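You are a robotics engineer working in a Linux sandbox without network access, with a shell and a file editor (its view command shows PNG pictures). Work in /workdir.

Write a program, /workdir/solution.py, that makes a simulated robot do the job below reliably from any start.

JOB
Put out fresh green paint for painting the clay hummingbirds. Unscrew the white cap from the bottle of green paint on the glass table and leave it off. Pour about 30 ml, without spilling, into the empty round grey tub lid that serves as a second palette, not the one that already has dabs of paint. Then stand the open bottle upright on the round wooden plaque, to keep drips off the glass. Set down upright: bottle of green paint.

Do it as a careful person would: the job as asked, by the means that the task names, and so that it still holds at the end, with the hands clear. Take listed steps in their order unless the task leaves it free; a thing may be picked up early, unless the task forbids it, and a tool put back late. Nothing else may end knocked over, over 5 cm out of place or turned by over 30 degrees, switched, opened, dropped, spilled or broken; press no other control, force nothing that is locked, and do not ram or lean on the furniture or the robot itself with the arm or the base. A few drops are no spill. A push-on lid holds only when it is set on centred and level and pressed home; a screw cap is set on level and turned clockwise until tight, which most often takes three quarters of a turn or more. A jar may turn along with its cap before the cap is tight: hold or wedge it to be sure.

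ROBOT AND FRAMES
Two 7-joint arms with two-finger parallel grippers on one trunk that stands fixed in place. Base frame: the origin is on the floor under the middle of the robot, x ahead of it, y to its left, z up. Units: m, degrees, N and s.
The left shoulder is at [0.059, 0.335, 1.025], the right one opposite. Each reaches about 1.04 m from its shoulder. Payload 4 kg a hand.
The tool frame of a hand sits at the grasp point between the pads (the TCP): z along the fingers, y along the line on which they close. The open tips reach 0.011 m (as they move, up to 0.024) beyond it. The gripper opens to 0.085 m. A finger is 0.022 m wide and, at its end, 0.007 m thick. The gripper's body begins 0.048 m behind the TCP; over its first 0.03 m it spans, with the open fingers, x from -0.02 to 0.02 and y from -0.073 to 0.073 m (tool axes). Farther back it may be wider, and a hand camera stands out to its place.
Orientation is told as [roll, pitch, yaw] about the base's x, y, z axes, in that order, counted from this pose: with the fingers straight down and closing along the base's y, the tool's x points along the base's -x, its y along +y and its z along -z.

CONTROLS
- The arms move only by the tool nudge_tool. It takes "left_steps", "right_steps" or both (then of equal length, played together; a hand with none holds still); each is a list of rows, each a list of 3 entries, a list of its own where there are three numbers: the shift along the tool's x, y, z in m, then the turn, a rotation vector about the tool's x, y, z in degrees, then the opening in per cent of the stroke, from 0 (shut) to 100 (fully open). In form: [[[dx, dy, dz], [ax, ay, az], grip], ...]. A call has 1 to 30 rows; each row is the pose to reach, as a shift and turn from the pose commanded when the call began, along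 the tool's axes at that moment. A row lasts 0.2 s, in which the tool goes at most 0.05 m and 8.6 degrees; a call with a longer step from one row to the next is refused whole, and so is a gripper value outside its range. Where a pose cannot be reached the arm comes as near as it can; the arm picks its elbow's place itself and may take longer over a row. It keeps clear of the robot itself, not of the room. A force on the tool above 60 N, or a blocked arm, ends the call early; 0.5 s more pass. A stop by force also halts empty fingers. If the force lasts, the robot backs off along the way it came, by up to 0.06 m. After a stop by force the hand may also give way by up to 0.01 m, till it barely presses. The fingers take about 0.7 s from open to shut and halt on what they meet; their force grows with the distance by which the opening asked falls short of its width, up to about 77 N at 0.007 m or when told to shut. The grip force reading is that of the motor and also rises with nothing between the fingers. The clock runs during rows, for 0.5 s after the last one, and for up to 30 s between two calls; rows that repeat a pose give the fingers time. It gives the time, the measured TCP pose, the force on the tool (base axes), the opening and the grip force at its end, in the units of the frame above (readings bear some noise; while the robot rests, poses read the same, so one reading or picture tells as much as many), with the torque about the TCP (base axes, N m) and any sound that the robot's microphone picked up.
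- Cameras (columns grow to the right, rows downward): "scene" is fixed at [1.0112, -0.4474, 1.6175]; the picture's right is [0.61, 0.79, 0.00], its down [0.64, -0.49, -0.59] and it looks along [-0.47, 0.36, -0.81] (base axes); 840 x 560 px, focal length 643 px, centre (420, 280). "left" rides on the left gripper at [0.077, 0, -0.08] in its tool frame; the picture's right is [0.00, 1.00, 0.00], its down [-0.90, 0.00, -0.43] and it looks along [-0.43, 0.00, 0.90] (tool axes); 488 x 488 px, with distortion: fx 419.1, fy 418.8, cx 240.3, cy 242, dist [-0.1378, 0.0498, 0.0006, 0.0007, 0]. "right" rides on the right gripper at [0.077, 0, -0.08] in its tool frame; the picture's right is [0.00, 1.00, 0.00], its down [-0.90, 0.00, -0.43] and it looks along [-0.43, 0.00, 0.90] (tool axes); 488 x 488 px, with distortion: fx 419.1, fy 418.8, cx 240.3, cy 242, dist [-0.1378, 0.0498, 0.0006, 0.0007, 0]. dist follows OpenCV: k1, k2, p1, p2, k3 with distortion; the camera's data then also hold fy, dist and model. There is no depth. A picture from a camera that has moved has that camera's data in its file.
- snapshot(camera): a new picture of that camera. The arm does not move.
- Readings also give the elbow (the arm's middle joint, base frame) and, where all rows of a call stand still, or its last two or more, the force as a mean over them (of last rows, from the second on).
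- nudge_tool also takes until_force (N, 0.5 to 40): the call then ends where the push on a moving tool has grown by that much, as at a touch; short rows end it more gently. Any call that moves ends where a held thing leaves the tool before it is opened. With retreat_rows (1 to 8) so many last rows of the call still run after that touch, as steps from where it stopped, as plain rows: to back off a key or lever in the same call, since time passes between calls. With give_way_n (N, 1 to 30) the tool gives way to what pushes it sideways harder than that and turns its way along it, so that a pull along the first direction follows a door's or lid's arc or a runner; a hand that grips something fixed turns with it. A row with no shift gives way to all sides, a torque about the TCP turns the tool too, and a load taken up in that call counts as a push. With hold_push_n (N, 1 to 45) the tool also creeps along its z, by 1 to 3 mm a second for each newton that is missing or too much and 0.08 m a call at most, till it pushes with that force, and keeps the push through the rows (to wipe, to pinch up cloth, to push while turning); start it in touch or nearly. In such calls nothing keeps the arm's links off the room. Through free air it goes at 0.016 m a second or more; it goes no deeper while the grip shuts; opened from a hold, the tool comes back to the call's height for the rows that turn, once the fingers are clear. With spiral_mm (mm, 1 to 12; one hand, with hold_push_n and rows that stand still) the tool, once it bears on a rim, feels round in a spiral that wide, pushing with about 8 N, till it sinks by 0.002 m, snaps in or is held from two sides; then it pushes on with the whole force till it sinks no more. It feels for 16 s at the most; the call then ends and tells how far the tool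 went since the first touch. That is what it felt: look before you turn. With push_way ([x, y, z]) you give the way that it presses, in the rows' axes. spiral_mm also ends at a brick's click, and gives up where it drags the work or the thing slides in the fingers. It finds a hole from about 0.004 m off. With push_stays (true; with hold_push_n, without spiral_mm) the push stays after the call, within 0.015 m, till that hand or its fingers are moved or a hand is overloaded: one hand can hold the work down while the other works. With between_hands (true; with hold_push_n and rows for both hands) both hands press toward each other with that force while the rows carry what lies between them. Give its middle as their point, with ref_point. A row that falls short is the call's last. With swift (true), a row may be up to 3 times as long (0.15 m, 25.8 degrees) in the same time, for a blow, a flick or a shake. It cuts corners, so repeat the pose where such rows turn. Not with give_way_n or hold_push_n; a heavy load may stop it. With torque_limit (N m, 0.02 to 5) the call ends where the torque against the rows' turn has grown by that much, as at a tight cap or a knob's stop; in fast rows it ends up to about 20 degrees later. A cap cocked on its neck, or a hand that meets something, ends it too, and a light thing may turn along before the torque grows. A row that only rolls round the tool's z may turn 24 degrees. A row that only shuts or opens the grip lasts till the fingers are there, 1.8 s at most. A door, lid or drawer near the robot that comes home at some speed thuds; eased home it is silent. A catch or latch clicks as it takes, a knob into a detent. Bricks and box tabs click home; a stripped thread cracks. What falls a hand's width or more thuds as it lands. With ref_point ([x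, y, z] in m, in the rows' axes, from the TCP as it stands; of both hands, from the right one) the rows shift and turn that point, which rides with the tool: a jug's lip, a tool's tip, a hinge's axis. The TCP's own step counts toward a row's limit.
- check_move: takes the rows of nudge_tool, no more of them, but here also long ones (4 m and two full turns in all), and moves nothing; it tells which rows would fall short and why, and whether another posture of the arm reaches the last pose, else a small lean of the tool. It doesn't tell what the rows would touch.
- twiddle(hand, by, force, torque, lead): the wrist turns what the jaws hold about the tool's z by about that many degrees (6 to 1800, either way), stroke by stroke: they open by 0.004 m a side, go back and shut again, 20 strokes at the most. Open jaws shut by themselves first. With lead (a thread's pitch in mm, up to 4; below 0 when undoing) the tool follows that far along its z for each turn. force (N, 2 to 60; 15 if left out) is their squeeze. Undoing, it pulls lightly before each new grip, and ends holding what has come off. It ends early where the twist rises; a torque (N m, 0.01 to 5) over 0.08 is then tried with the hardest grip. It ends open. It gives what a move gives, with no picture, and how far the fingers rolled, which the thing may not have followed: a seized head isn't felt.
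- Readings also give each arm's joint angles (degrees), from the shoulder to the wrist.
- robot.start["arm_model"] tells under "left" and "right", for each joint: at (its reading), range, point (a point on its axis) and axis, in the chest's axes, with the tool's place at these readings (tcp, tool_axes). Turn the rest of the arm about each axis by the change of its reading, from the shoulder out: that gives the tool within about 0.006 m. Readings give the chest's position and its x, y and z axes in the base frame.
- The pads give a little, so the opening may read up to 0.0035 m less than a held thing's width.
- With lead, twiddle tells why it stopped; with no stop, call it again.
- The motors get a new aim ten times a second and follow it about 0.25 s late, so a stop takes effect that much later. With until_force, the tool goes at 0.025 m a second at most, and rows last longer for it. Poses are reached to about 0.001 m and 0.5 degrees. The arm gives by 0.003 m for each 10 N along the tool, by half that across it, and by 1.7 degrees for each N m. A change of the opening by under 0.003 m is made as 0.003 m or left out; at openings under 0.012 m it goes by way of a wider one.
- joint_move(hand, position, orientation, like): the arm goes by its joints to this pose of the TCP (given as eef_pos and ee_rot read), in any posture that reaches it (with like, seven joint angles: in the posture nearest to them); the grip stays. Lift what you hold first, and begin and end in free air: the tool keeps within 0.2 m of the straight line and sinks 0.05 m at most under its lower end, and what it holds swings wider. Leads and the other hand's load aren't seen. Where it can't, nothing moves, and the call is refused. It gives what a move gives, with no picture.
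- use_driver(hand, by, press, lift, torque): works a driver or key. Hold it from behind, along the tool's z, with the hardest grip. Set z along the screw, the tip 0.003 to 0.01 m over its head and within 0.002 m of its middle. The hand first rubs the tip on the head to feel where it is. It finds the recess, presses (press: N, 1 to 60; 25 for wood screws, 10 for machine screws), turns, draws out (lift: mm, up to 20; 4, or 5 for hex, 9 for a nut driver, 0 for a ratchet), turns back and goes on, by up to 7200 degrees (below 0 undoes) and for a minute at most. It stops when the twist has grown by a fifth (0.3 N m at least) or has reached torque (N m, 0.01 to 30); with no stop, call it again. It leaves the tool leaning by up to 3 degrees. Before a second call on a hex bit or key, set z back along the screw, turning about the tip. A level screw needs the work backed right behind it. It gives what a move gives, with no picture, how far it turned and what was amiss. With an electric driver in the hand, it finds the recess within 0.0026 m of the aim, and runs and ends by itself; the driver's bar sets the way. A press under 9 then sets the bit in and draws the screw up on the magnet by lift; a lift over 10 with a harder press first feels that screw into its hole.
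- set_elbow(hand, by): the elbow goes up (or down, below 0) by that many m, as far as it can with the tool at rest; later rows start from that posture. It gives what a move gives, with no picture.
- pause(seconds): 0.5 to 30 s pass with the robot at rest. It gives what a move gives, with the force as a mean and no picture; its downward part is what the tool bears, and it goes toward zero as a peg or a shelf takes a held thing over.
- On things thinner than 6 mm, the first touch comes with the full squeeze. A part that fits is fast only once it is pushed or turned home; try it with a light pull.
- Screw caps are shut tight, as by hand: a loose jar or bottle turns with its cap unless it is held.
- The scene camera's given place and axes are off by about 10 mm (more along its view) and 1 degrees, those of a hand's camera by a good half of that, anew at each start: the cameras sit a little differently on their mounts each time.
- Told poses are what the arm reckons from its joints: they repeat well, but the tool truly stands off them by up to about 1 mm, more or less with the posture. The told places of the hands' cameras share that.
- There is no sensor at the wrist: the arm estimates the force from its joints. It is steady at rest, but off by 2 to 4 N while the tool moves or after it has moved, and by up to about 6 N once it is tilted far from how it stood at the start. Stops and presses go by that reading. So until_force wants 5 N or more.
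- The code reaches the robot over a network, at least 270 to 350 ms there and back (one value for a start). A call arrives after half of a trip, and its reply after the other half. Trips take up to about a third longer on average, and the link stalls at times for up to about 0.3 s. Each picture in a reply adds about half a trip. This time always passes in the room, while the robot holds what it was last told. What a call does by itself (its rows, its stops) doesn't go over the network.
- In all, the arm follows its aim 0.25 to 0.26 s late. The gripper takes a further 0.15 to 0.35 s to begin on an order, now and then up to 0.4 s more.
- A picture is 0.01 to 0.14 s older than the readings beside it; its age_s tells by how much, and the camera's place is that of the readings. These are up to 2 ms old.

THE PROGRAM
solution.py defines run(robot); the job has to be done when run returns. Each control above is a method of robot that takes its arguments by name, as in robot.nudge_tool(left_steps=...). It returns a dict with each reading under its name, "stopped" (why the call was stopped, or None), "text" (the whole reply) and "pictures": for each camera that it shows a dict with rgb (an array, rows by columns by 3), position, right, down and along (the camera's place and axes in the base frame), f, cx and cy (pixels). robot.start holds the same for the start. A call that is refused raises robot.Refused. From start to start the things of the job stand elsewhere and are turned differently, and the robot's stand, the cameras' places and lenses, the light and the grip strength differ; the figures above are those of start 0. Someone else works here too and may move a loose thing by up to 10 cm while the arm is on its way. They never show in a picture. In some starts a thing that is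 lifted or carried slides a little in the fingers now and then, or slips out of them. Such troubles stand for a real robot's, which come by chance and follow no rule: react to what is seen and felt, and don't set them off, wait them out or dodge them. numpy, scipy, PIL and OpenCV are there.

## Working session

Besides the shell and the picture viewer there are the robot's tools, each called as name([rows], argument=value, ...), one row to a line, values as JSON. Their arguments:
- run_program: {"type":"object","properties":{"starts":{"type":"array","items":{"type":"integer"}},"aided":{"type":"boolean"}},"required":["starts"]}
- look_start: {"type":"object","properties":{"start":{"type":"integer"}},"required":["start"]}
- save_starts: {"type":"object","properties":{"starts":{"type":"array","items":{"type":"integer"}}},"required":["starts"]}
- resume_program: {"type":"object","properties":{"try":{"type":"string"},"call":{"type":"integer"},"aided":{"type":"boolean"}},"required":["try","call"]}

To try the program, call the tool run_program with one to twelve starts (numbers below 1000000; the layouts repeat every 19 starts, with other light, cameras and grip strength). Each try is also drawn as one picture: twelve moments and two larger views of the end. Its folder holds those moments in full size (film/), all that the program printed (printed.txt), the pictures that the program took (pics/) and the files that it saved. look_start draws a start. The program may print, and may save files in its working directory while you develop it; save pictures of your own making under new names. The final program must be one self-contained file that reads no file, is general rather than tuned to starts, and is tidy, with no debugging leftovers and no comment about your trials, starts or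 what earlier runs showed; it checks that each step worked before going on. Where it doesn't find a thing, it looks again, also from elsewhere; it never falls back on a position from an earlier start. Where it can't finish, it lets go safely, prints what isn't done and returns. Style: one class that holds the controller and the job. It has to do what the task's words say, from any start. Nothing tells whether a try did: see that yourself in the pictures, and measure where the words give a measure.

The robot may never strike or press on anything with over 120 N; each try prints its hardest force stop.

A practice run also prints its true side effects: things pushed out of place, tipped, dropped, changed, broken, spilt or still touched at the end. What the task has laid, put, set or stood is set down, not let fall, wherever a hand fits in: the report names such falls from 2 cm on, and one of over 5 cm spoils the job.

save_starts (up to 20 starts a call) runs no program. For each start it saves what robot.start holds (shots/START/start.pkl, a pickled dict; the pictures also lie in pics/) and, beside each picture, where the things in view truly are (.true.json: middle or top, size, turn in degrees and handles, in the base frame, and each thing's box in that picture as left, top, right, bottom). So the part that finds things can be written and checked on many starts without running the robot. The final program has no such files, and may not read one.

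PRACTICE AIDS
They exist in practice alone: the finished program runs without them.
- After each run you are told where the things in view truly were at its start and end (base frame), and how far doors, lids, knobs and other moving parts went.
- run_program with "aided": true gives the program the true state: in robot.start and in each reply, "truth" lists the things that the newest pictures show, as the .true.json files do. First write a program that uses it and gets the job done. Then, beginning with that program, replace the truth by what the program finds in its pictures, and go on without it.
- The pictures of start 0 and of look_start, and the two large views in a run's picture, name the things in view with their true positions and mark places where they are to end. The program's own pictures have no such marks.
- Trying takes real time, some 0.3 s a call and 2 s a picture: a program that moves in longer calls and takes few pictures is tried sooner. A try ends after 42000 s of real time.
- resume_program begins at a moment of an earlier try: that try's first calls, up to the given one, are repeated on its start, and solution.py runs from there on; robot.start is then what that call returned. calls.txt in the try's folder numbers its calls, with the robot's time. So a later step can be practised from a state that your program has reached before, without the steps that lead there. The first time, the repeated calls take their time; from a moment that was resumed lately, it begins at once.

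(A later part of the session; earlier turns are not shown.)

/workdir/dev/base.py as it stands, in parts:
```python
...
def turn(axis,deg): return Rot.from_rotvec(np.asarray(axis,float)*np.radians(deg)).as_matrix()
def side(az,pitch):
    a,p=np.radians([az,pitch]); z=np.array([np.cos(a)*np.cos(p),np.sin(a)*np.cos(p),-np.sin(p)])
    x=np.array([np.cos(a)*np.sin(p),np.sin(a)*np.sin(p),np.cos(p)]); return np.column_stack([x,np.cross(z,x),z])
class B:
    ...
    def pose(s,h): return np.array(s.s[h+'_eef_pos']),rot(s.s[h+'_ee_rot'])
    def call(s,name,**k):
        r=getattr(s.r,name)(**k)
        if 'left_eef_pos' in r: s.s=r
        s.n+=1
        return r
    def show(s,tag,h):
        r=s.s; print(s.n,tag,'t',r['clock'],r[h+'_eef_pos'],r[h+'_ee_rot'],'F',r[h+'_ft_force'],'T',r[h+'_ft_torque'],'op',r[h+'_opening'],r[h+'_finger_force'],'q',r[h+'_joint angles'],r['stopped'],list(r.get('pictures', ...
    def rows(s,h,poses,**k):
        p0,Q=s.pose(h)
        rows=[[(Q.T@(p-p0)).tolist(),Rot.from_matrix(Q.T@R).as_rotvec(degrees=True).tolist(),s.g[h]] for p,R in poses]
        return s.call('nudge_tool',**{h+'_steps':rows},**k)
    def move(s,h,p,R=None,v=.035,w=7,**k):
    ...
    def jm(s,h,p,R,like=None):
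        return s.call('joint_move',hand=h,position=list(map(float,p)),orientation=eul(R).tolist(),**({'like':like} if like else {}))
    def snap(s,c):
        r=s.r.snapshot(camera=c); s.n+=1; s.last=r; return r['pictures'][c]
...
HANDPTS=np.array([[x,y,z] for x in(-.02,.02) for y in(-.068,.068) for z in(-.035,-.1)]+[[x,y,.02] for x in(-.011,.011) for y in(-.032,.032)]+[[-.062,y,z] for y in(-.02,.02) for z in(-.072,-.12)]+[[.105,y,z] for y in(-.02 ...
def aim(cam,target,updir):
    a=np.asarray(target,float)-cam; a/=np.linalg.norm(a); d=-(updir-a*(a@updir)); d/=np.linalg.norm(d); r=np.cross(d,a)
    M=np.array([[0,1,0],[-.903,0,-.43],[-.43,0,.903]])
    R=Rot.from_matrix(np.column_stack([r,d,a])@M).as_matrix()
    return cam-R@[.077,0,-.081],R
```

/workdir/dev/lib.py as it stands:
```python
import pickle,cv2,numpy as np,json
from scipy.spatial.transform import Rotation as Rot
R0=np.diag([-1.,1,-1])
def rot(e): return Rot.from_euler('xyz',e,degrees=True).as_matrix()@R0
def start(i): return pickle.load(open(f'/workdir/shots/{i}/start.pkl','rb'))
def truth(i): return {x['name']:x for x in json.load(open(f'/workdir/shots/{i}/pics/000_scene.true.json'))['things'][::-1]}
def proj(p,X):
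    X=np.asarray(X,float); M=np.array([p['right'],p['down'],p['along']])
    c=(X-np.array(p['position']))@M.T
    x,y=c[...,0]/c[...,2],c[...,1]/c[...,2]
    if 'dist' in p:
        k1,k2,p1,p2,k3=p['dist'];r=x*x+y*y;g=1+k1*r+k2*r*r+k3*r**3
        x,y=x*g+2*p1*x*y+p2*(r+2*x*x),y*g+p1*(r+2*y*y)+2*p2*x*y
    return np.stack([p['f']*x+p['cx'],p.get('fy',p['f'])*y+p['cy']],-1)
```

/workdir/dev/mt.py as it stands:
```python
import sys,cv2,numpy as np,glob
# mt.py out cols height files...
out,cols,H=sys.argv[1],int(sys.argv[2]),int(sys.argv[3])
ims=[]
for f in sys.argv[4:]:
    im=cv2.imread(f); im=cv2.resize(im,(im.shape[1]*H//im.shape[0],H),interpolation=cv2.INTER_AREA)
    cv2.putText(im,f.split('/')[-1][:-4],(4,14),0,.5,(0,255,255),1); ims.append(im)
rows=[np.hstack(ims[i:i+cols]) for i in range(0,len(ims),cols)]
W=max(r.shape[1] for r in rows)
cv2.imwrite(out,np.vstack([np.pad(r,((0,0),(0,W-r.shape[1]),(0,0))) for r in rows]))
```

resume_program(try="003_start0", call=18, aided=true)

```text
start 0: the program ran to its end; ended at 192 s after 76 calls; force stops 0; side effects: paint green tipped; paint green is still touched; picture: runs/004_start0/film.png
truly, at the start (base frame, m): bottle of green paint middle [0.643, 0.093, 0.801], turned -91.0 degrees; spare tub lid middle [0.668, 0.294, 0.745], turned -1.0 degrees; round wooden plaque middle [0.696, -0.409, 0.746], turned 95.0 degrees; bottle cap middle [0.643, 0.093, 0.857], turned -91.0 degrees; bottle cap middle [0.908, -0.23, 0.857], turned -100.0 degrees; bottle cap middle [0.905, -0.295, 0.857], turned -80.0 degrees; bottle of orange paint middle [0.908, -0.23, 0.801], turned -100.0 degrees
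truly, at the end (base frame, m): bottle of green paint middle [0.722, 0.241, 0.831], turned -142.0 degrees; spare tub lid middle [0.668, 0.294, 0.745], turned -1.0 degrees; round wooden plaque middle [0.696, -0.409, 0.746], turned 95.0 degrees; bottle cap middle [0.62, 0.47, 0.749], turned -124.0 degrees; wooden stirring stick middle [0.918, 0.189, 0.814], turned 8.0 degrees; brush jar middle [0.93, 0.18, 0.797], turned 0.0 degrees; pot lid middle [0.925, 0.33, 0.787], turned -90.0 degrees; pot of red paint middle [0.925, 0.33, 0.765], turned -90.0 degrees; pot lid middle [0.922, 0.425, 0.787], turned -90.0 degrees; pot of white paint middle [0.922, 0.425, 0.765], turned -90.0 degrees; pot lid middle [1.015, 0.32, 0.787], turned -90.0 degrees; pot of purple paint middle [1.015, 0.32, 0.765], turned -90.0 degrees; bare clay hummingbird middle [1.023, 0.08, 0.764], turned -160.0 degrees; water jar middle [1.115, 0.225, 0.787], turned 0.0 degrees; sponge middle [1.04, 0.48, 0.756]; painting rag middle [0.996, 0.645, 0.742], its own corners [[0.909, 0.535, 0.741], [0.996, 0.658, 0.744], [1.086, 0.734, 0.742], [0.904, 0.724, 0.742]], 80% lying open
5 34.9 q [45.1, 75.2, 3.4, 74.4, -10.0, -52.9, 58.2] None []
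29 p59 0.851 t 118.8 [0.7219, 0.238, 0.8265] [83.0, 30.2, -58.1] F [-1.2, -1.1, -0.5] T [-0.13, 0.04, -0.26] op 0.0425 35.5 q [45.9, 75.5, 4.8, 74.2, -10.8, -53.3, 60.4] None []
33 p62 0.849 t 125.3 [0.7219, 0.2378, 0.8277] [83.5, 27.3, -57.3] F [-1.4, -2.0, -0.5] T [-0.11, 0.03, -0.2] op 0.0425 35.1 q [46.4, 75.4, 6.1, 74.5, -10.6, -53.5, 62.1] None []
37 p65 0.847 t 131.7 [0.7226, 0.2364, 0.8288] [84.6, 24.4, -57.2] F [-1.4, -3.2, -0.4] T [0.11, 0.16, -0.25] op 0.0425 34.7 q [47.3, 75.9, 7.4, 74.2, -11.9, -54.4, 64.4] None []
41 p68 0.844 t 138.2 [0.7243, 0.2364, 0.8299] [85.1, 21.6, -57.0] F [-0.7, -2.9, -0.5] T [-0.1, 0.04, 0.2] op 0.0425 35.0 q [48.0, 76.1, 8.6, 74.0, -12.6, -54.4, 66.4] None []
45 p71 0.841 t 144.8 [0.7245, 0.2349, 0.8301] [86.1, 18.5, -56.6] F [-0.5, -1.3, -1.7] T [0.1, 0.16, -0.34] op 0.0425 34.8 q [48.7, 76.7, 10.0, 73.9, -13.2, -55.4, 68.4] None []
49 p74 0.838 t 151.2 [0.7241, 0.2358, 0.8304] [86.6, 15.5, -56.4] F [-1.3, -2.5, -1.1] T [0.03, -0.06, -0.19] op 0.0425 35.4 q [49.5, 77.0, 11.2, 73.7, -14.1, -55.7, 70.7] None []
53 p77 0.835 t 157.8 [0.7244, 0.2353, 0.8309] [87.1, 12.8, -56.3] F [-1.7, -1.4, -0.4] T [0.01, 0.07, -0.43] op 0.0425 34.9 q [50.1, 77.3, 12.4, 73.7, -14.6, -56.0, 72.5] None []
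57 p80 0.832 t 164.4 [0.7251, 0.2347, 0.8315] [88.1, 9.7, -56.0] F [-1.4, -2.1, -0.7] T [-0.09, 0.19, -0.05] op 0.0425 34.2 q [50.7, 78.0, 13.7, 73.4, -15.2, -56.9, 74.5] None []
61 p83 0.828 t 170.9 [0.7249, 0.2344, 0.8308] [88.5, 7.0, -56.3] F [-2.1, -1.8, -0.6] T [-0.07, 0.22, -0.35] op 0.0425 34.8 q [51.6, 78.5, 14.8, 73.1, -16.5, -57.2, 76.8] None []
65 p86 0.824 t 177.4 [0.7246, 0.2357, 0.8309] [89.1, 3.8, -56.2] F [-0.5, -2.4, -0.9] T [0.06, 0.02, -0.08] op 0.0425 35.6 q [52.3, 79.1, 16.1, 72.7, -17.3, -57.4, 79.2] None []
69 p89 0.820 t 183.9 [0.7241, 0.2352, 0.8303] [89.9, 1.3, -55.8] F [-0.7, -3.3, -0.9] T [-0.06, 0.14, -0.02] op 0.0425 34.7 q [52.7, 79.7, 17.2, 72.6, -17.2, -58.4, 80.5] None []
73 p92 0.818 t 190.5 [0.7236, 0.2358, 0.8313] [90.4, -2.0, -56.2] F [-1.0, -2.0, -1.2] T [0.13, 0.33, -0.36] op 0.0425 34.8 q [53.6, 80.2, 18.4, 72.3, -18.7, -58.5, 83.3] None []
{'name': 'bottle of green paint', 'centre': [0.722, 0.241, 0.831], 'size': [0.046, 0.046, 0.123], 'yaw': -142.0, 'tilt': 92, 'foot_top_z': [0.801, 0.862]} {'name': 'spare tub lid', 'centre': [0.668, 0.294, 0.745], 'size': [0.126, 0.126, 0.009], 'yaw': -1.0, 'tilt': 0, 'foot_top_z': [0.74, 0.749]}
```

```bash
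cd /workdir; P=runs/004_start0/pics; ls $P | grep png | tr '\n' ' '; head -8 runs/004_start0/printed.txt | cut -c1-230; python3 dev/mt.py dev/a.jpg 7 260 $(ls $P/*_left.png | tail -30 | head -28)
```

```text
025_right.png 027_right.png 028_left.png 038_left.png 042_left.png 043_scene.png 046_left.png 047_right.png 048_scene.png 050_left.png 053_left.png 055_left.png 058_left.png 060_left.png 063_left.png 065_left.png 068_left.png 070_left.png 072_left.png 075_left.png 077_left.png 080_left.png 082_left.png 084_left.png 087_left.png 089_left.png 091_left.png 094_left.png 096_left.png 098_left.png 101_left.png 103_left.png 105_left.png 107_left.png 110_left.png 112_left.png 114_left.png 115_right.png 116_scene.png 5 ov t 66.0 [0.6197, 0.4703, 0.7856] [0.1, 0.1, -59.8] F [0.6, -0.8, 0.9] T [0.01, 0.12, 0.16] op 0.0271 76.8 q [1.7, 53.8, 30.4, 77.3, -29.1, 56.5, -85.7] None []
6 touch t 68.5 [0.6201, 0.4701, 0.7651] [0.1, 0.1, -59.8] F [-0.4, 1.1, 0.7] T [-0.13, -0.09, 0.12] op 0.0271 77.0 q [1.3, 55.6, 29.6, 77.8, -30.0, 54.4, -85.2] stopped in row 8 (left hand): the force on the tool changed by as muc
9 watch t 85.0 [0.6203, 0.4097, 0.8198] [0.2, 75.3, 112.6] F [0.9, 0.3, 2.3] T [-0.02, -0.19, -0.11] op 0.0509 0.0 q [-35.7, 71.1, 5.6, 75.7, -72.4, 90.0, 149.3] None []
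12 p0 t 90.9 [0.6845, 0.2741, 0.8185] [0.6, 78.2, -133.4] F [-2.0, -1.2, -0.8] T [-0.09, 0.11, -0.36] op 0.0425 35.2 q [31.1, 75.7, -22.5, 75.2, 5.4, -45.5, 19.5] None []
15 p50 t 98.0 [0.7184, 0.2417, 0.8223] [80.0, 38.9, -59.7] F [-2.3, -2.4, -0.4] T [0.07, -0.07, -0.21] op 0.0425 35.0 q [43.6, 74.9, 0.8, 74.4, -8.4, -51.7, 54.2] None []
21 p53 0.855 t 105.8 [0.7194, 0.2399, 0.8237] [80.8, 36.1, -58.8] F [-2.0, -1.5, -1.2] T [-0.06, 0.2, -0.33] op 0.0425 35.1 q [44.1, 74.9, 2.0, 74.6, -8.3, -52.1, 55.8] None []
25 p56 0.853 t 112.4 [0.7204, 0.2393, 0.8254] [82.1, 33.4, -58.5] F [-2.5, -1.8, -0.7] T [-0.02, 0.26, -0.39] op 0.0425 34.9 q [45.1, 75.2, 3.4, 74.4, -10.0, -52.9, 58.2] None []
29 p59 0.851 t 118.8 [0.7219, 0.238, 0.8265] [83.0, 30.2, -58.1] F [-1.2, -1.1, -0.5] T [-0.13, 0.04, -0.26] op 0.0425 35.5 q [45.9, 75.5, 4.8, 74.2, -10.8, -53.3, 60.4] None []
```

View /workdir/dev/a.jpg

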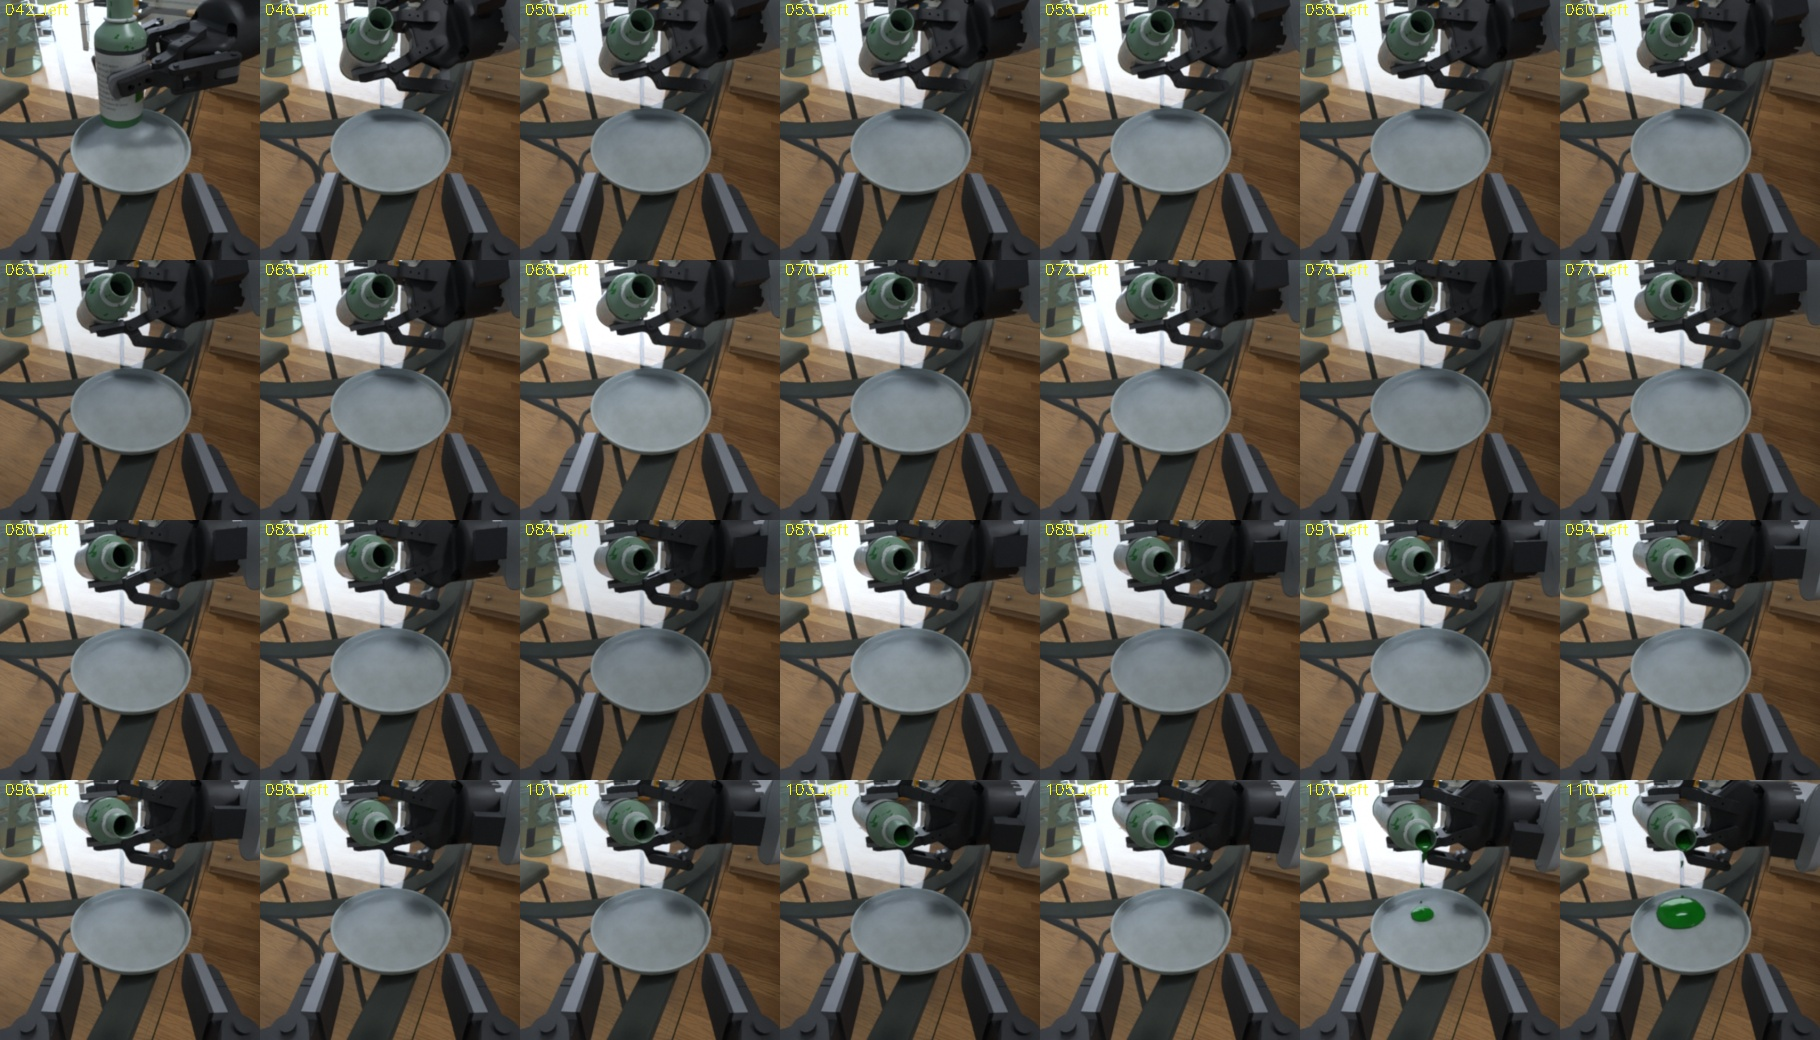

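```bash
cd /workdir; P=runs/004_start0/pics; python3 dev/mt.py dev/a.jpg 3 488 $P/107_left.png $P/110_left.png $P/112_left.png $P/114_left.png $P/115_right.png $P/027_right.png; tail -14 runs/004_start0/calls.txt
```

```text
81 173.0 s nudge_tool
82 173.4 s snapshot
83 177.4 s pause
84 177.8 s snapshot
85 179.5 s nudge_tool
86 179.9 s snapshot
87 183.9 s pause
88 184.4 s snapshot
89 186.1 s nudge_tool
90 186.4 s snapshot
91 190.5 s pause
92 190.9 s snapshot
93 191.5 s snapshot
94 192.0 s snapshot
```

View /workdir/dev/a.jpg

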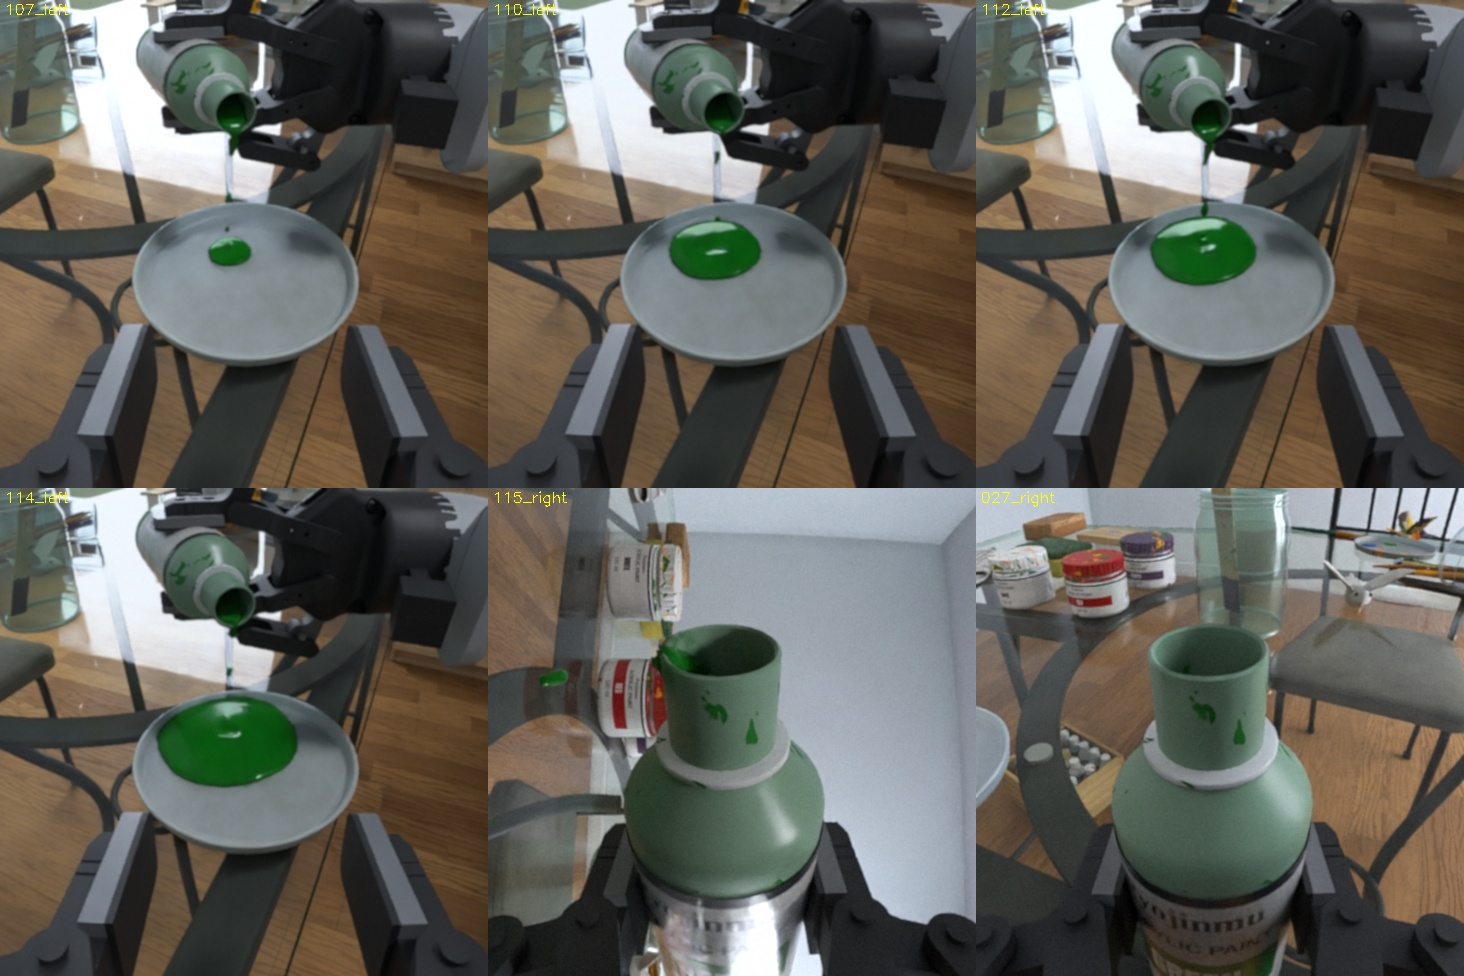

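```bash
cd /workdir; cat >> dev/base.py <<'E'
def pourpose(lid,az,back=.015):
    f=np.array([np.cos(np.radians(az)),np.sin(np.radians(az)),0]); l=np.cross(UP,f)
    R1=side(az,12); lipt=R1.T@(.003*f+.066*UP+.011*l)
    def pp(th):
        R=turn(-f,th)@R1
        low=min((HANDPTS@R.T)[:,2].min()-(R@lipt)[2], -.123*np.cos(np.radians(th))-.012*np.sin(np.radians(th)))
        lip=lid-back*l; lip[2]=.762-low
        return lip-R@lipt,R
    return pp
E
cat > dev/e4.py <<'E'
def run(robot):
    s=B(robot); s.g={'right':45,'left':60}
    s.call('pause',seconds=.5)
    pp=pourpose(np.array([.668,.294,.745]),46)
    log=open('log.txt','w')
    def look(tag):
        s.snap('left'); print(tag,s.last.get('clock'),s.s['right_ee_rot'],file=log)
    for t in (5,10,30):
        s.call('pause',seconds=t); look(92)
    for t in (94,96,98,101,105,115):
        s.move('right',*pp(t),w=1)
        for d in (4,20): s.call('pause',seconds=d); look(t)
    log.close()
E
cat dev/base.py dev/e4.py > solution.py
```

```text
(no output)
```

resume_program(try="004_start0", call=91)

```text
start 0: the program ran to its end; ended at 414 s after 37 calls; force stops 0; side effects: paint green tipped; paint green is still touched; picture: runs/005_start0/film.png
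truly, at the start (base frame, m): bottle of green paint middle [0.643, 0.093, 0.801], turned -91.0 degrees; spare tub lid middle [0.668, 0.294, 0.745], turned -1.0 degrees; round wooden plaque middle [0.696, -0.409, 0.746], turned 95.0 degrees; bottle cap middle [0.643, 0.093, 0.857], turned -91.0 degrees; bottle cap middle [0.908, -0.23, 0.857], turned -100.0 degrees; bottle cap middle [0.905, -0.295, 0.857], turned -80.0 degrees; bottle of orange paint middle [0.908, -0.23, 0.801], turned -100.0 degrees
truly, at the end (base frame, m): bottle of green paint middle [0.715, 0.247, 0.851], turned 168.0 degrees; spare tub lid middle [0.668, 0.294, 0.745], turned -1.0 degrees; round wooden plaque middle [0.696, -0.409, 0.746], turned 95.0 degrees; bottle cap middle [0.62, 0.47, 0.749], turned -124.0 degrees; wooden stirring stick middle [0.918, 0.189, 0.814], turned 8.0 degrees; brush jar middle [0.93, 0.18, 0.797], turned 0.0 degrees; pot lid middle [0.925, 0.33, 0.787], turned -90.0 degrees; pot of red paint middle [0.925, 0.33, 0.765], turned -90.0 degrees; pot lid middle [0.922, 0.425, 0.787], turned -90.0 degrees; pot of white paint middle [0.922, 0.425, 0.765], turned -90.0 degrees; pot lid middle [1.015, 0.32, 0.787], turned -90.0 degrees; pot of purple paint middle [1.015, 0.32, 0.765], turned -90.0 degrees; bare clay hummingbird middle [1.023, 0.08, 0.764], turned -160.0 degrees; water jar middle [1.115, 0.225, 0.787], turned 0.0 degrees; sponge middle [1.04, 0.48, 0.756]; painting rag middle [0.996, 0.645, 0.742], its own corners [[0.909, 0.535, 0.741], [0.996, 0.658, 0.744], [1.086, 0.734, 0.742], [0.904, 0.724, 0.742]], 80% lying open
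```

```bash
cd /workdir; P=runs/005_start0/pics; cat runs/005_start0/log.txt; python3 - <<'E'
import glob,cv2,numpy as np
fs=sorted(glob.glob('/workdir/runs/005_start0/pics/*_left.png'))[-15:]
ims=[cv2.putText(cv2.resize(cv2.imread(f)[80:380,115:375],None,fx=1.3,fy=1.3),f[-12:-9],(3,15),0,.5,(0,255,255)) for f in fs]
cv2.imwrite('/workdir/dev/a.jpg',np.vstack([np.hstack(ims[i:i+5]) for i in (0,5,10)]))
E
```

```text
92 None [90.4, -2.0, -56.2]
92 None [90.4, -2.0, -56.2]
92 None [90.4, -2.0, -56.2]
94 None [90.6, -4.3, -55.9]
94 None [90.6, -4.3, -55.9]
96 None [91.6, -5.8, -56.0]
96 None [91.6, -5.8, -56.0]
98 None [91.7, -7.9, -56.5]
98 None [91.7, -7.9, -56.5]
101 None [92.1, -10.6, -56.1]
101 None [92.1, -10.6, -56.1]
105 None [93.3, -14.5, -56.3]
105 None [93.3, -14.5, -56.3]
115 None [95.4, -24.5, -57.0]
115 None [95.4, -24.5, -57.0]
```

View /workdir/dev/a.jpg

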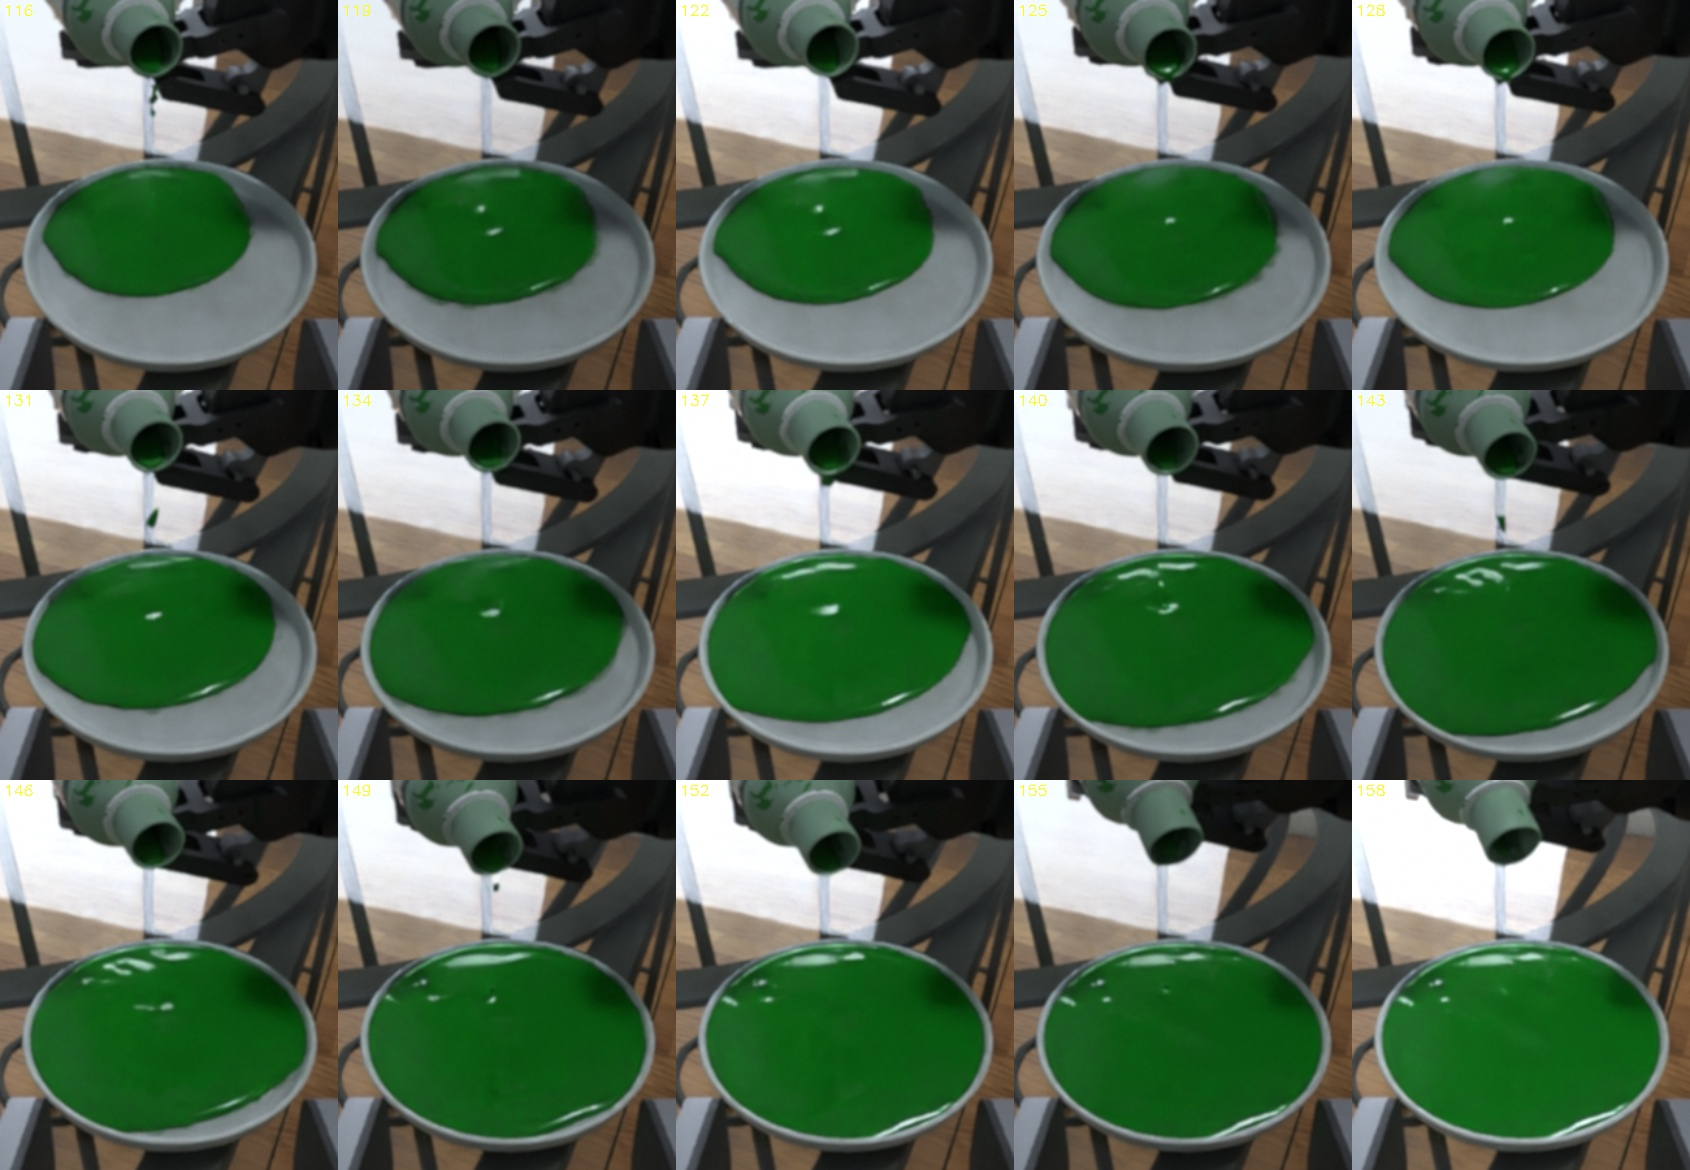

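```bash
cd /workdir; sed -n '30,36p' runs/004_start0/calls.txt; cat > dev/e5.py <<'E'
def run(robot):
    s=B(robot); s.g={'right':45,'left':100}
    s.call('pause',seconds=.5)
    spot=np.array([.69,.10,.745])
    pp=pourpose(spot,40,0)
    s.move('right',*pp(50),v=.01,w=1)
    s.rows('right',[pp(t) for t in np.arange(52,84,2)])
    for t in (86,89,92):
        s.rows('right',[pp(t-2),pp(t-1),pp(t)]); s.call('pause',seconds=4.)
    s.call('pause',seconds=30);s.call('pause',seconds=12); s.show('92','right')
    s.rows('right',[pp(t) for t in np.arange(88,39,-4)]); s.call('pause',seconds=3)
    p,R=s.pose('right'); s.move('right',p+[-.05,-.3,.05],side(0,12),v=.02,w=3)
    p,R=s.pose('left'); s.move('left',p+[0,0,.12])
    s.jm('left',*aim(spot+[-.05,0,.25],spot,np.array([-1.,0,0]))); s.snap('left')
    s.move('left',*aim(spot+[-.17,0,.17],spot,-UP)); s.snap('left')
    s.move('left',*aim(spot+[-.19,0,.04],spot,-UP)); s.snap('left')
    s.move('left',*aim(spot+[-.19,0,.005],spot,-UP)); s.snap('left')
E
cat dev/base.py dev/e5.py > solution.py
```

```text
30 90.9 s nudge_tool
31 91.3 s snapshot
32 91.9 s snapshot
33 98.0 s nudge_tool
34 98.4 s snapshot
35 98.9 s snapshot
36 99.5 s snapshot
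```

resume_program(try="004_start0", call=33)

```text
start 0: the program crashed; ended at 186 s after 16 calls; force stops 0; side effects: spilled 33 ml or g; paint green is still touched; something was spilt; picture: runs/006_start0/film.png
truly, at the start (base frame, m): bottle of green paint middle [0.643, 0.093, 0.801], turned -91.0 degrees; spare tub lid middle [0.668, 0.294, 0.745], turned -1.0 degrees; round wooden plaque middle [0.696, -0.409, 0.746], turned 95.0 degrees; bottle cap middle [0.643, 0.093, 0.857], turned -91.0 degrees; bottle cap middle [0.908, -0.23, 0.857], turned -100.0 degrees; bottle cap middle [0.905, -0.295, 0.857], turned -80.0 degrees; bottle of orange paint middle [0.908, -0.23, 0.801], turned -100.0 degrees
truly, at the end (base frame, m): bottle of green paint middle [0.672, -0.24, 0.875], turned -105.0 degrees; spare tub lid middle [0.668, 0.294, 0.745], turned -1.0 degrees; round wooden plaque middle [0.696, -0.409, 0.746], turned 95.0 degrees; bottle cap middle [0.62, 0.47, 0.749], turned -124.0 degrees; bottle cap middle [0.908, -0.23, 0.857], turned -100.0 degrees; bottle cap middle [0.905, -0.295, 0.857], turned -80.0 degrees; bottle of orange paint middle [0.908, -0.23, 0.801], turned -100.0 degrees; bottle of yellow paint middle [0.905, -0.295, 0.801], turned -80.0 degrees; bottle cap middle [0.962, -0.285, 0.857], turned -70.0 degrees; bottle of blue paint middle [0.962, -0.285, 0.801], turned -70.0 degrees; pot lid middle [0.922, 0.425, 0.787], turned -90.0 degrees; pot lid middle [0.925, 0.33, 0.787], turned -90.0 degrees; pot of white paint middle [0.922, 0.425, 0.765], turned -90.0 degrees; pot of red paint middle [0.925, 0.33, 0.765], turned -90.0 degrees; wooden stirring stick middle [0.918, 0.189, 0.814],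 turned 8.0 degrees; turntable plate middle [0.97, -0.48, 0.787], turned to -0.0 degrees (shut 0.0, open 360.0)
truly, parts that move: turntable plate turns from 0 (shut) to 360 (open) degrees: -0 at the start, -0 to -0 on the way, -0 at the end
11 92 t 171.2 [0.7297, 0.0478, 0.8315] [90.3, -1.9, -62.1] F [-2.2, -2.8, -0.4] T [0.04, 0.11, -0.32] op 0.0425 34.5 q [43.0, 75.7, 18.8, 96.3, -10.1, -78.5, 75.5] None []
Traceback (most recent call last):
  File "solution.py", line 72, in run
    s.jm('left',*aim(spot+[-.05,0,.25],spot,np.array([-1.,0,0]))); s.snap('left')
    ~~~~^^^^^^^^^^^^^^^^^^^^^^^^^^^^^^^^^^^^^^^^^^^^^^^^^^^^^^^^^
  File "solution.py", line 37, in jm
    return s.call('joint_move',hand=h,position=list(map(float,p)),orientation=eul(R).tolist(),**({'like':like} if like else {}))
           ~~~~~~^^^^^^^^^^^^^^^^^^^^^^^^^^^^^^^^^^^^^^^^^^^^^^^^^^^^^^^^^^^^^^^^^^^^^^^^^^^^^^^^^^^^^^^^^^^^^^^^^^^^^^^^^^^^^^^
  File "solution.py", line 15, in call
    r=getattr(s.r,name)(**k)
Refused: it found no way there; nothing moved
```

```bash
cd /workdir; tail -3 runs/006_start0/calls.txt; cat > dev/e6.py <<'E'
def run(robot):
    s=B(robot); s.g={'right':45,'left':100}
    s.call('pause',seconds=.5)
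    spot=np.array([.69,.10,.745])
    s.jm('left',*aim(spot+[-.15,0,.2],spot,-UP)); s.snap('left')
    s.move('left',*aim(spot+[-.19,0,.04],spot,-UP)); s.snap('left')
    s.move('left',*aim(spot+[-.19,0,.005],spot,-UP)); s.snap('left')
E
cat dev/base.py dev/e6.py > solution.py
cat >> dev/lib.py <<'E'
def load(f):
    p=json.load(open(f[:-4]+'.json')); p={k:(np.array(v) if isinstance(v,list) else v) for k,v in p.items()}
    p['rgb']=cv2.imread(f)[:,:,::-1].copy(); return p
def rect(p,c,z,half=.08,res=.0005):
    g=np.arange(-half,half,res); X,Y=np.meshgrid(c[0]+g,c[1]+g,indexing='ij')
    u=proj(p,np.stack([X,Y,np.full_like(X,z)],-1)).astype(np.float32)
    return cv2.remap(p['rgb'],u[...,0],u[...,1],cv2.INTER_LINEAR)
E
cd dev; python3 - <<'E'
from lib import *
import glob
for f in sorted(glob.glob('../runs/004_start0/pics/1*_left.png'))[-4:]+sorted(glob.glob('../runs/005_start0/pics/1*_left.png'))[-15:]:
    im=rect(load(f),(.668,.294),.744).astype(float)
    m=((im[...,1]>1.5*im[...,0])&(im[...,1]>1.4*im[...,2])).astype(np.uint8)
    c=max(cv2.findContours(m,0,1)[0],key=cv2.contourArea)
    print(f[-12:-9],round(cv2.contourArea(cv2.convexHull(c))*.0025,1),end='; ')
E
```

```text
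46 178.6 s pause
47 183.4 s nudge_tool
48 185.1 s nudge_tool
107 4.4; 110 21.6; 112 28.1; 114 54.3; 116 66.8; 119 74.8; 122 73.3; 125 78.5; 128 77.3; 131 88.6; 134 96.1; 137 101.4; 140 105.9; 143 110.6; 146 113.2; 149 117.4; 152 117.0; 155 116.6; 158 116.5; 
```

resume_program(try="006_start0", call=48)

```text
start 0: the program ran to its end; ended at 199 s after 7 calls; force stops 0; side effects: spilled 33 ml or g; paint green is still touched; something was spilt; picture: runs/007_start0/film.png
truly, at the start (base frame, m): bottle of green paint middle [0.643, 0.093, 0.801], turned -91.0 degrees; spare tub lid middle [0.668, 0.294, 0.745], turned -1.0 degrees; round wooden plaque middle [0.696, -0.409, 0.746], turned 95.0 degrees; bottle cap middle [0.643, 0.093, 0.857], turned -91.0 degrees; bottle cap middle [0.908, -0.23, 0.857], turned -100.0 degrees; bottle cap middle [0.905, -0.295, 0.857], turned -80.0 degrees; bottle of orange paint middle [0.908, -0.23, 0.801], turned -100.0 degrees
truly, at the end (base frame, m): bottle of green paint middle [0.673, -0.24, 0.875], turned -105.0 degrees; spare tub lid middle [0.668, 0.294, 0.745], turned -1.0 degrees; round wooden plaque middle [0.696, -0.409, 0.746], turned 95.0 degrees; bottle cap middle [0.908, -0.23, 0.857], turned -100.0 degrees; bottle cap middle [0.905, -0.295, 0.857], turned -80.0 degrees; bottle of orange paint middle [0.908, -0.23, 0.801], turned -100.0 degrees; bottle of yellow paint middle [0.905, -0.295, 0.801], turned -80.0 degrees; bottle cap middle [0.962, -0.285, 0.857], turned -70.0 degrees; bottle of blue paint middle [0.962, -0.285, 0.801], turned -70.0 degrees; wooden stirring stick middle [0.918, 0.189, 0.814], turned 8.0 degrees; brush jar middle [0.93, 0.18, 0.797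], turned 0.0 degrees; bottle cap middle [0.62, 0.47, 0.749], turned -124.0 degrees; pot lid middle [0.925, 0.33, 0.787], turned -90.0 degrees; pot of red paint middle [0.925, 0.33, 0.765], turned -90.0 degrees; turntable plate middle [0.97, -0.48, 0.787], turned to -0.0 degrees (shut 0.0, open 360.0); painting turntable middle [0.97, -0.48, 0.76], turned 0.0 degrees
truly, parts that move: turntable plate turns from 0 (shut) to 360 (open) degrees: -0 at the start, -0 to -0 on the way, -0 at the end
```

```bash
cd /workdir; python3 dev/mt.py dev/a.jpg 3 488 $(ls runs/007_start0/pics/*_left.png | tail -3)
```

```text
(no output)
```

View /workdir/dev/a.jpg

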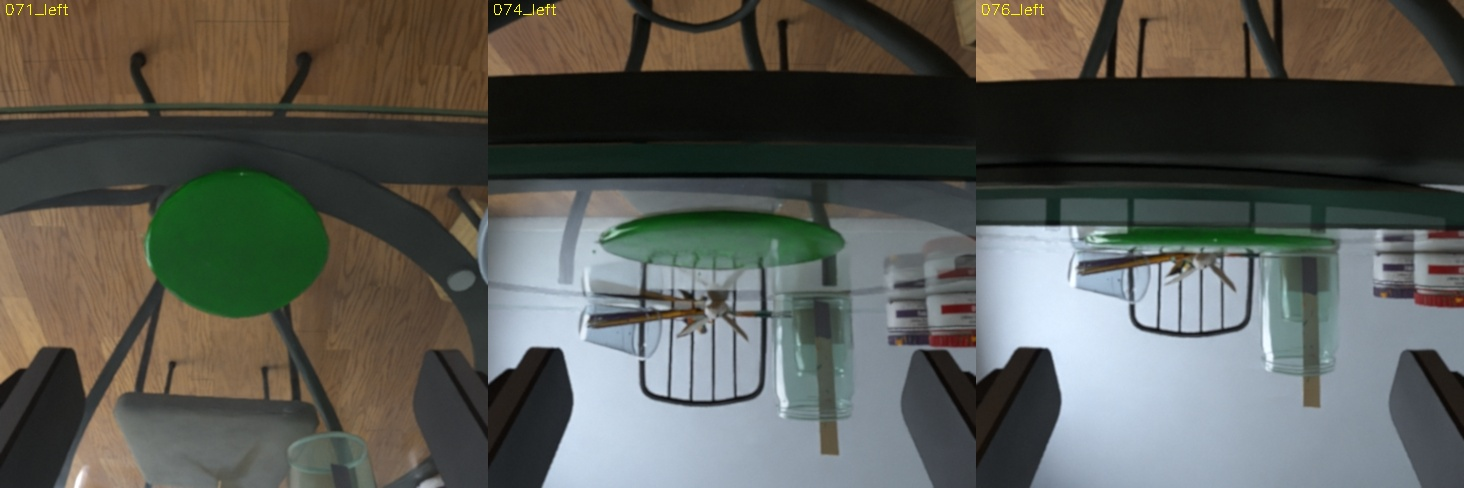

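```bash
cd /workdir/dev; cat > top.py <<'E'
from lib import *
def rectw(p,z,x0=.45,x1=1.15,y0=-.65,y1=.65,res=.0036):
    X,Y=np.meshgrid(np.arange(x1,x0,-res),np.arange(y1,y0,-res),indexing='ij')
    u=proj(p,np.stack([X,Y,np.full_like(X,z)],-1)).astype(np.float32)
    return cv2.remap(p['rgb'],u[...,0],u[...,1],cv2.INTER_LINEAR)
out=[]
for i in range(19):
    im=rectw(start(i)['pictures']['scene'],.74)[:,:,::-1].copy()
    for x in (.5,.6,.7,.8,.9,1.0):
        r=int((1.15-x)/.0036)
        for c in range(0,360,30): cv2.line(im,(c,r),(c+6,r),(0,255,255),1)
    cv2.putText(im,str(i),(3,20),0,.7,(0,255,255),2); out.append(im)
out.append(out[0]*0)
cv2.imwrite('a.jpg',np.vstack([np.hstack(out[i:i+5]) for i in range(0,20,5)]))
E
python3 top.py
```

```text
(no output)
```

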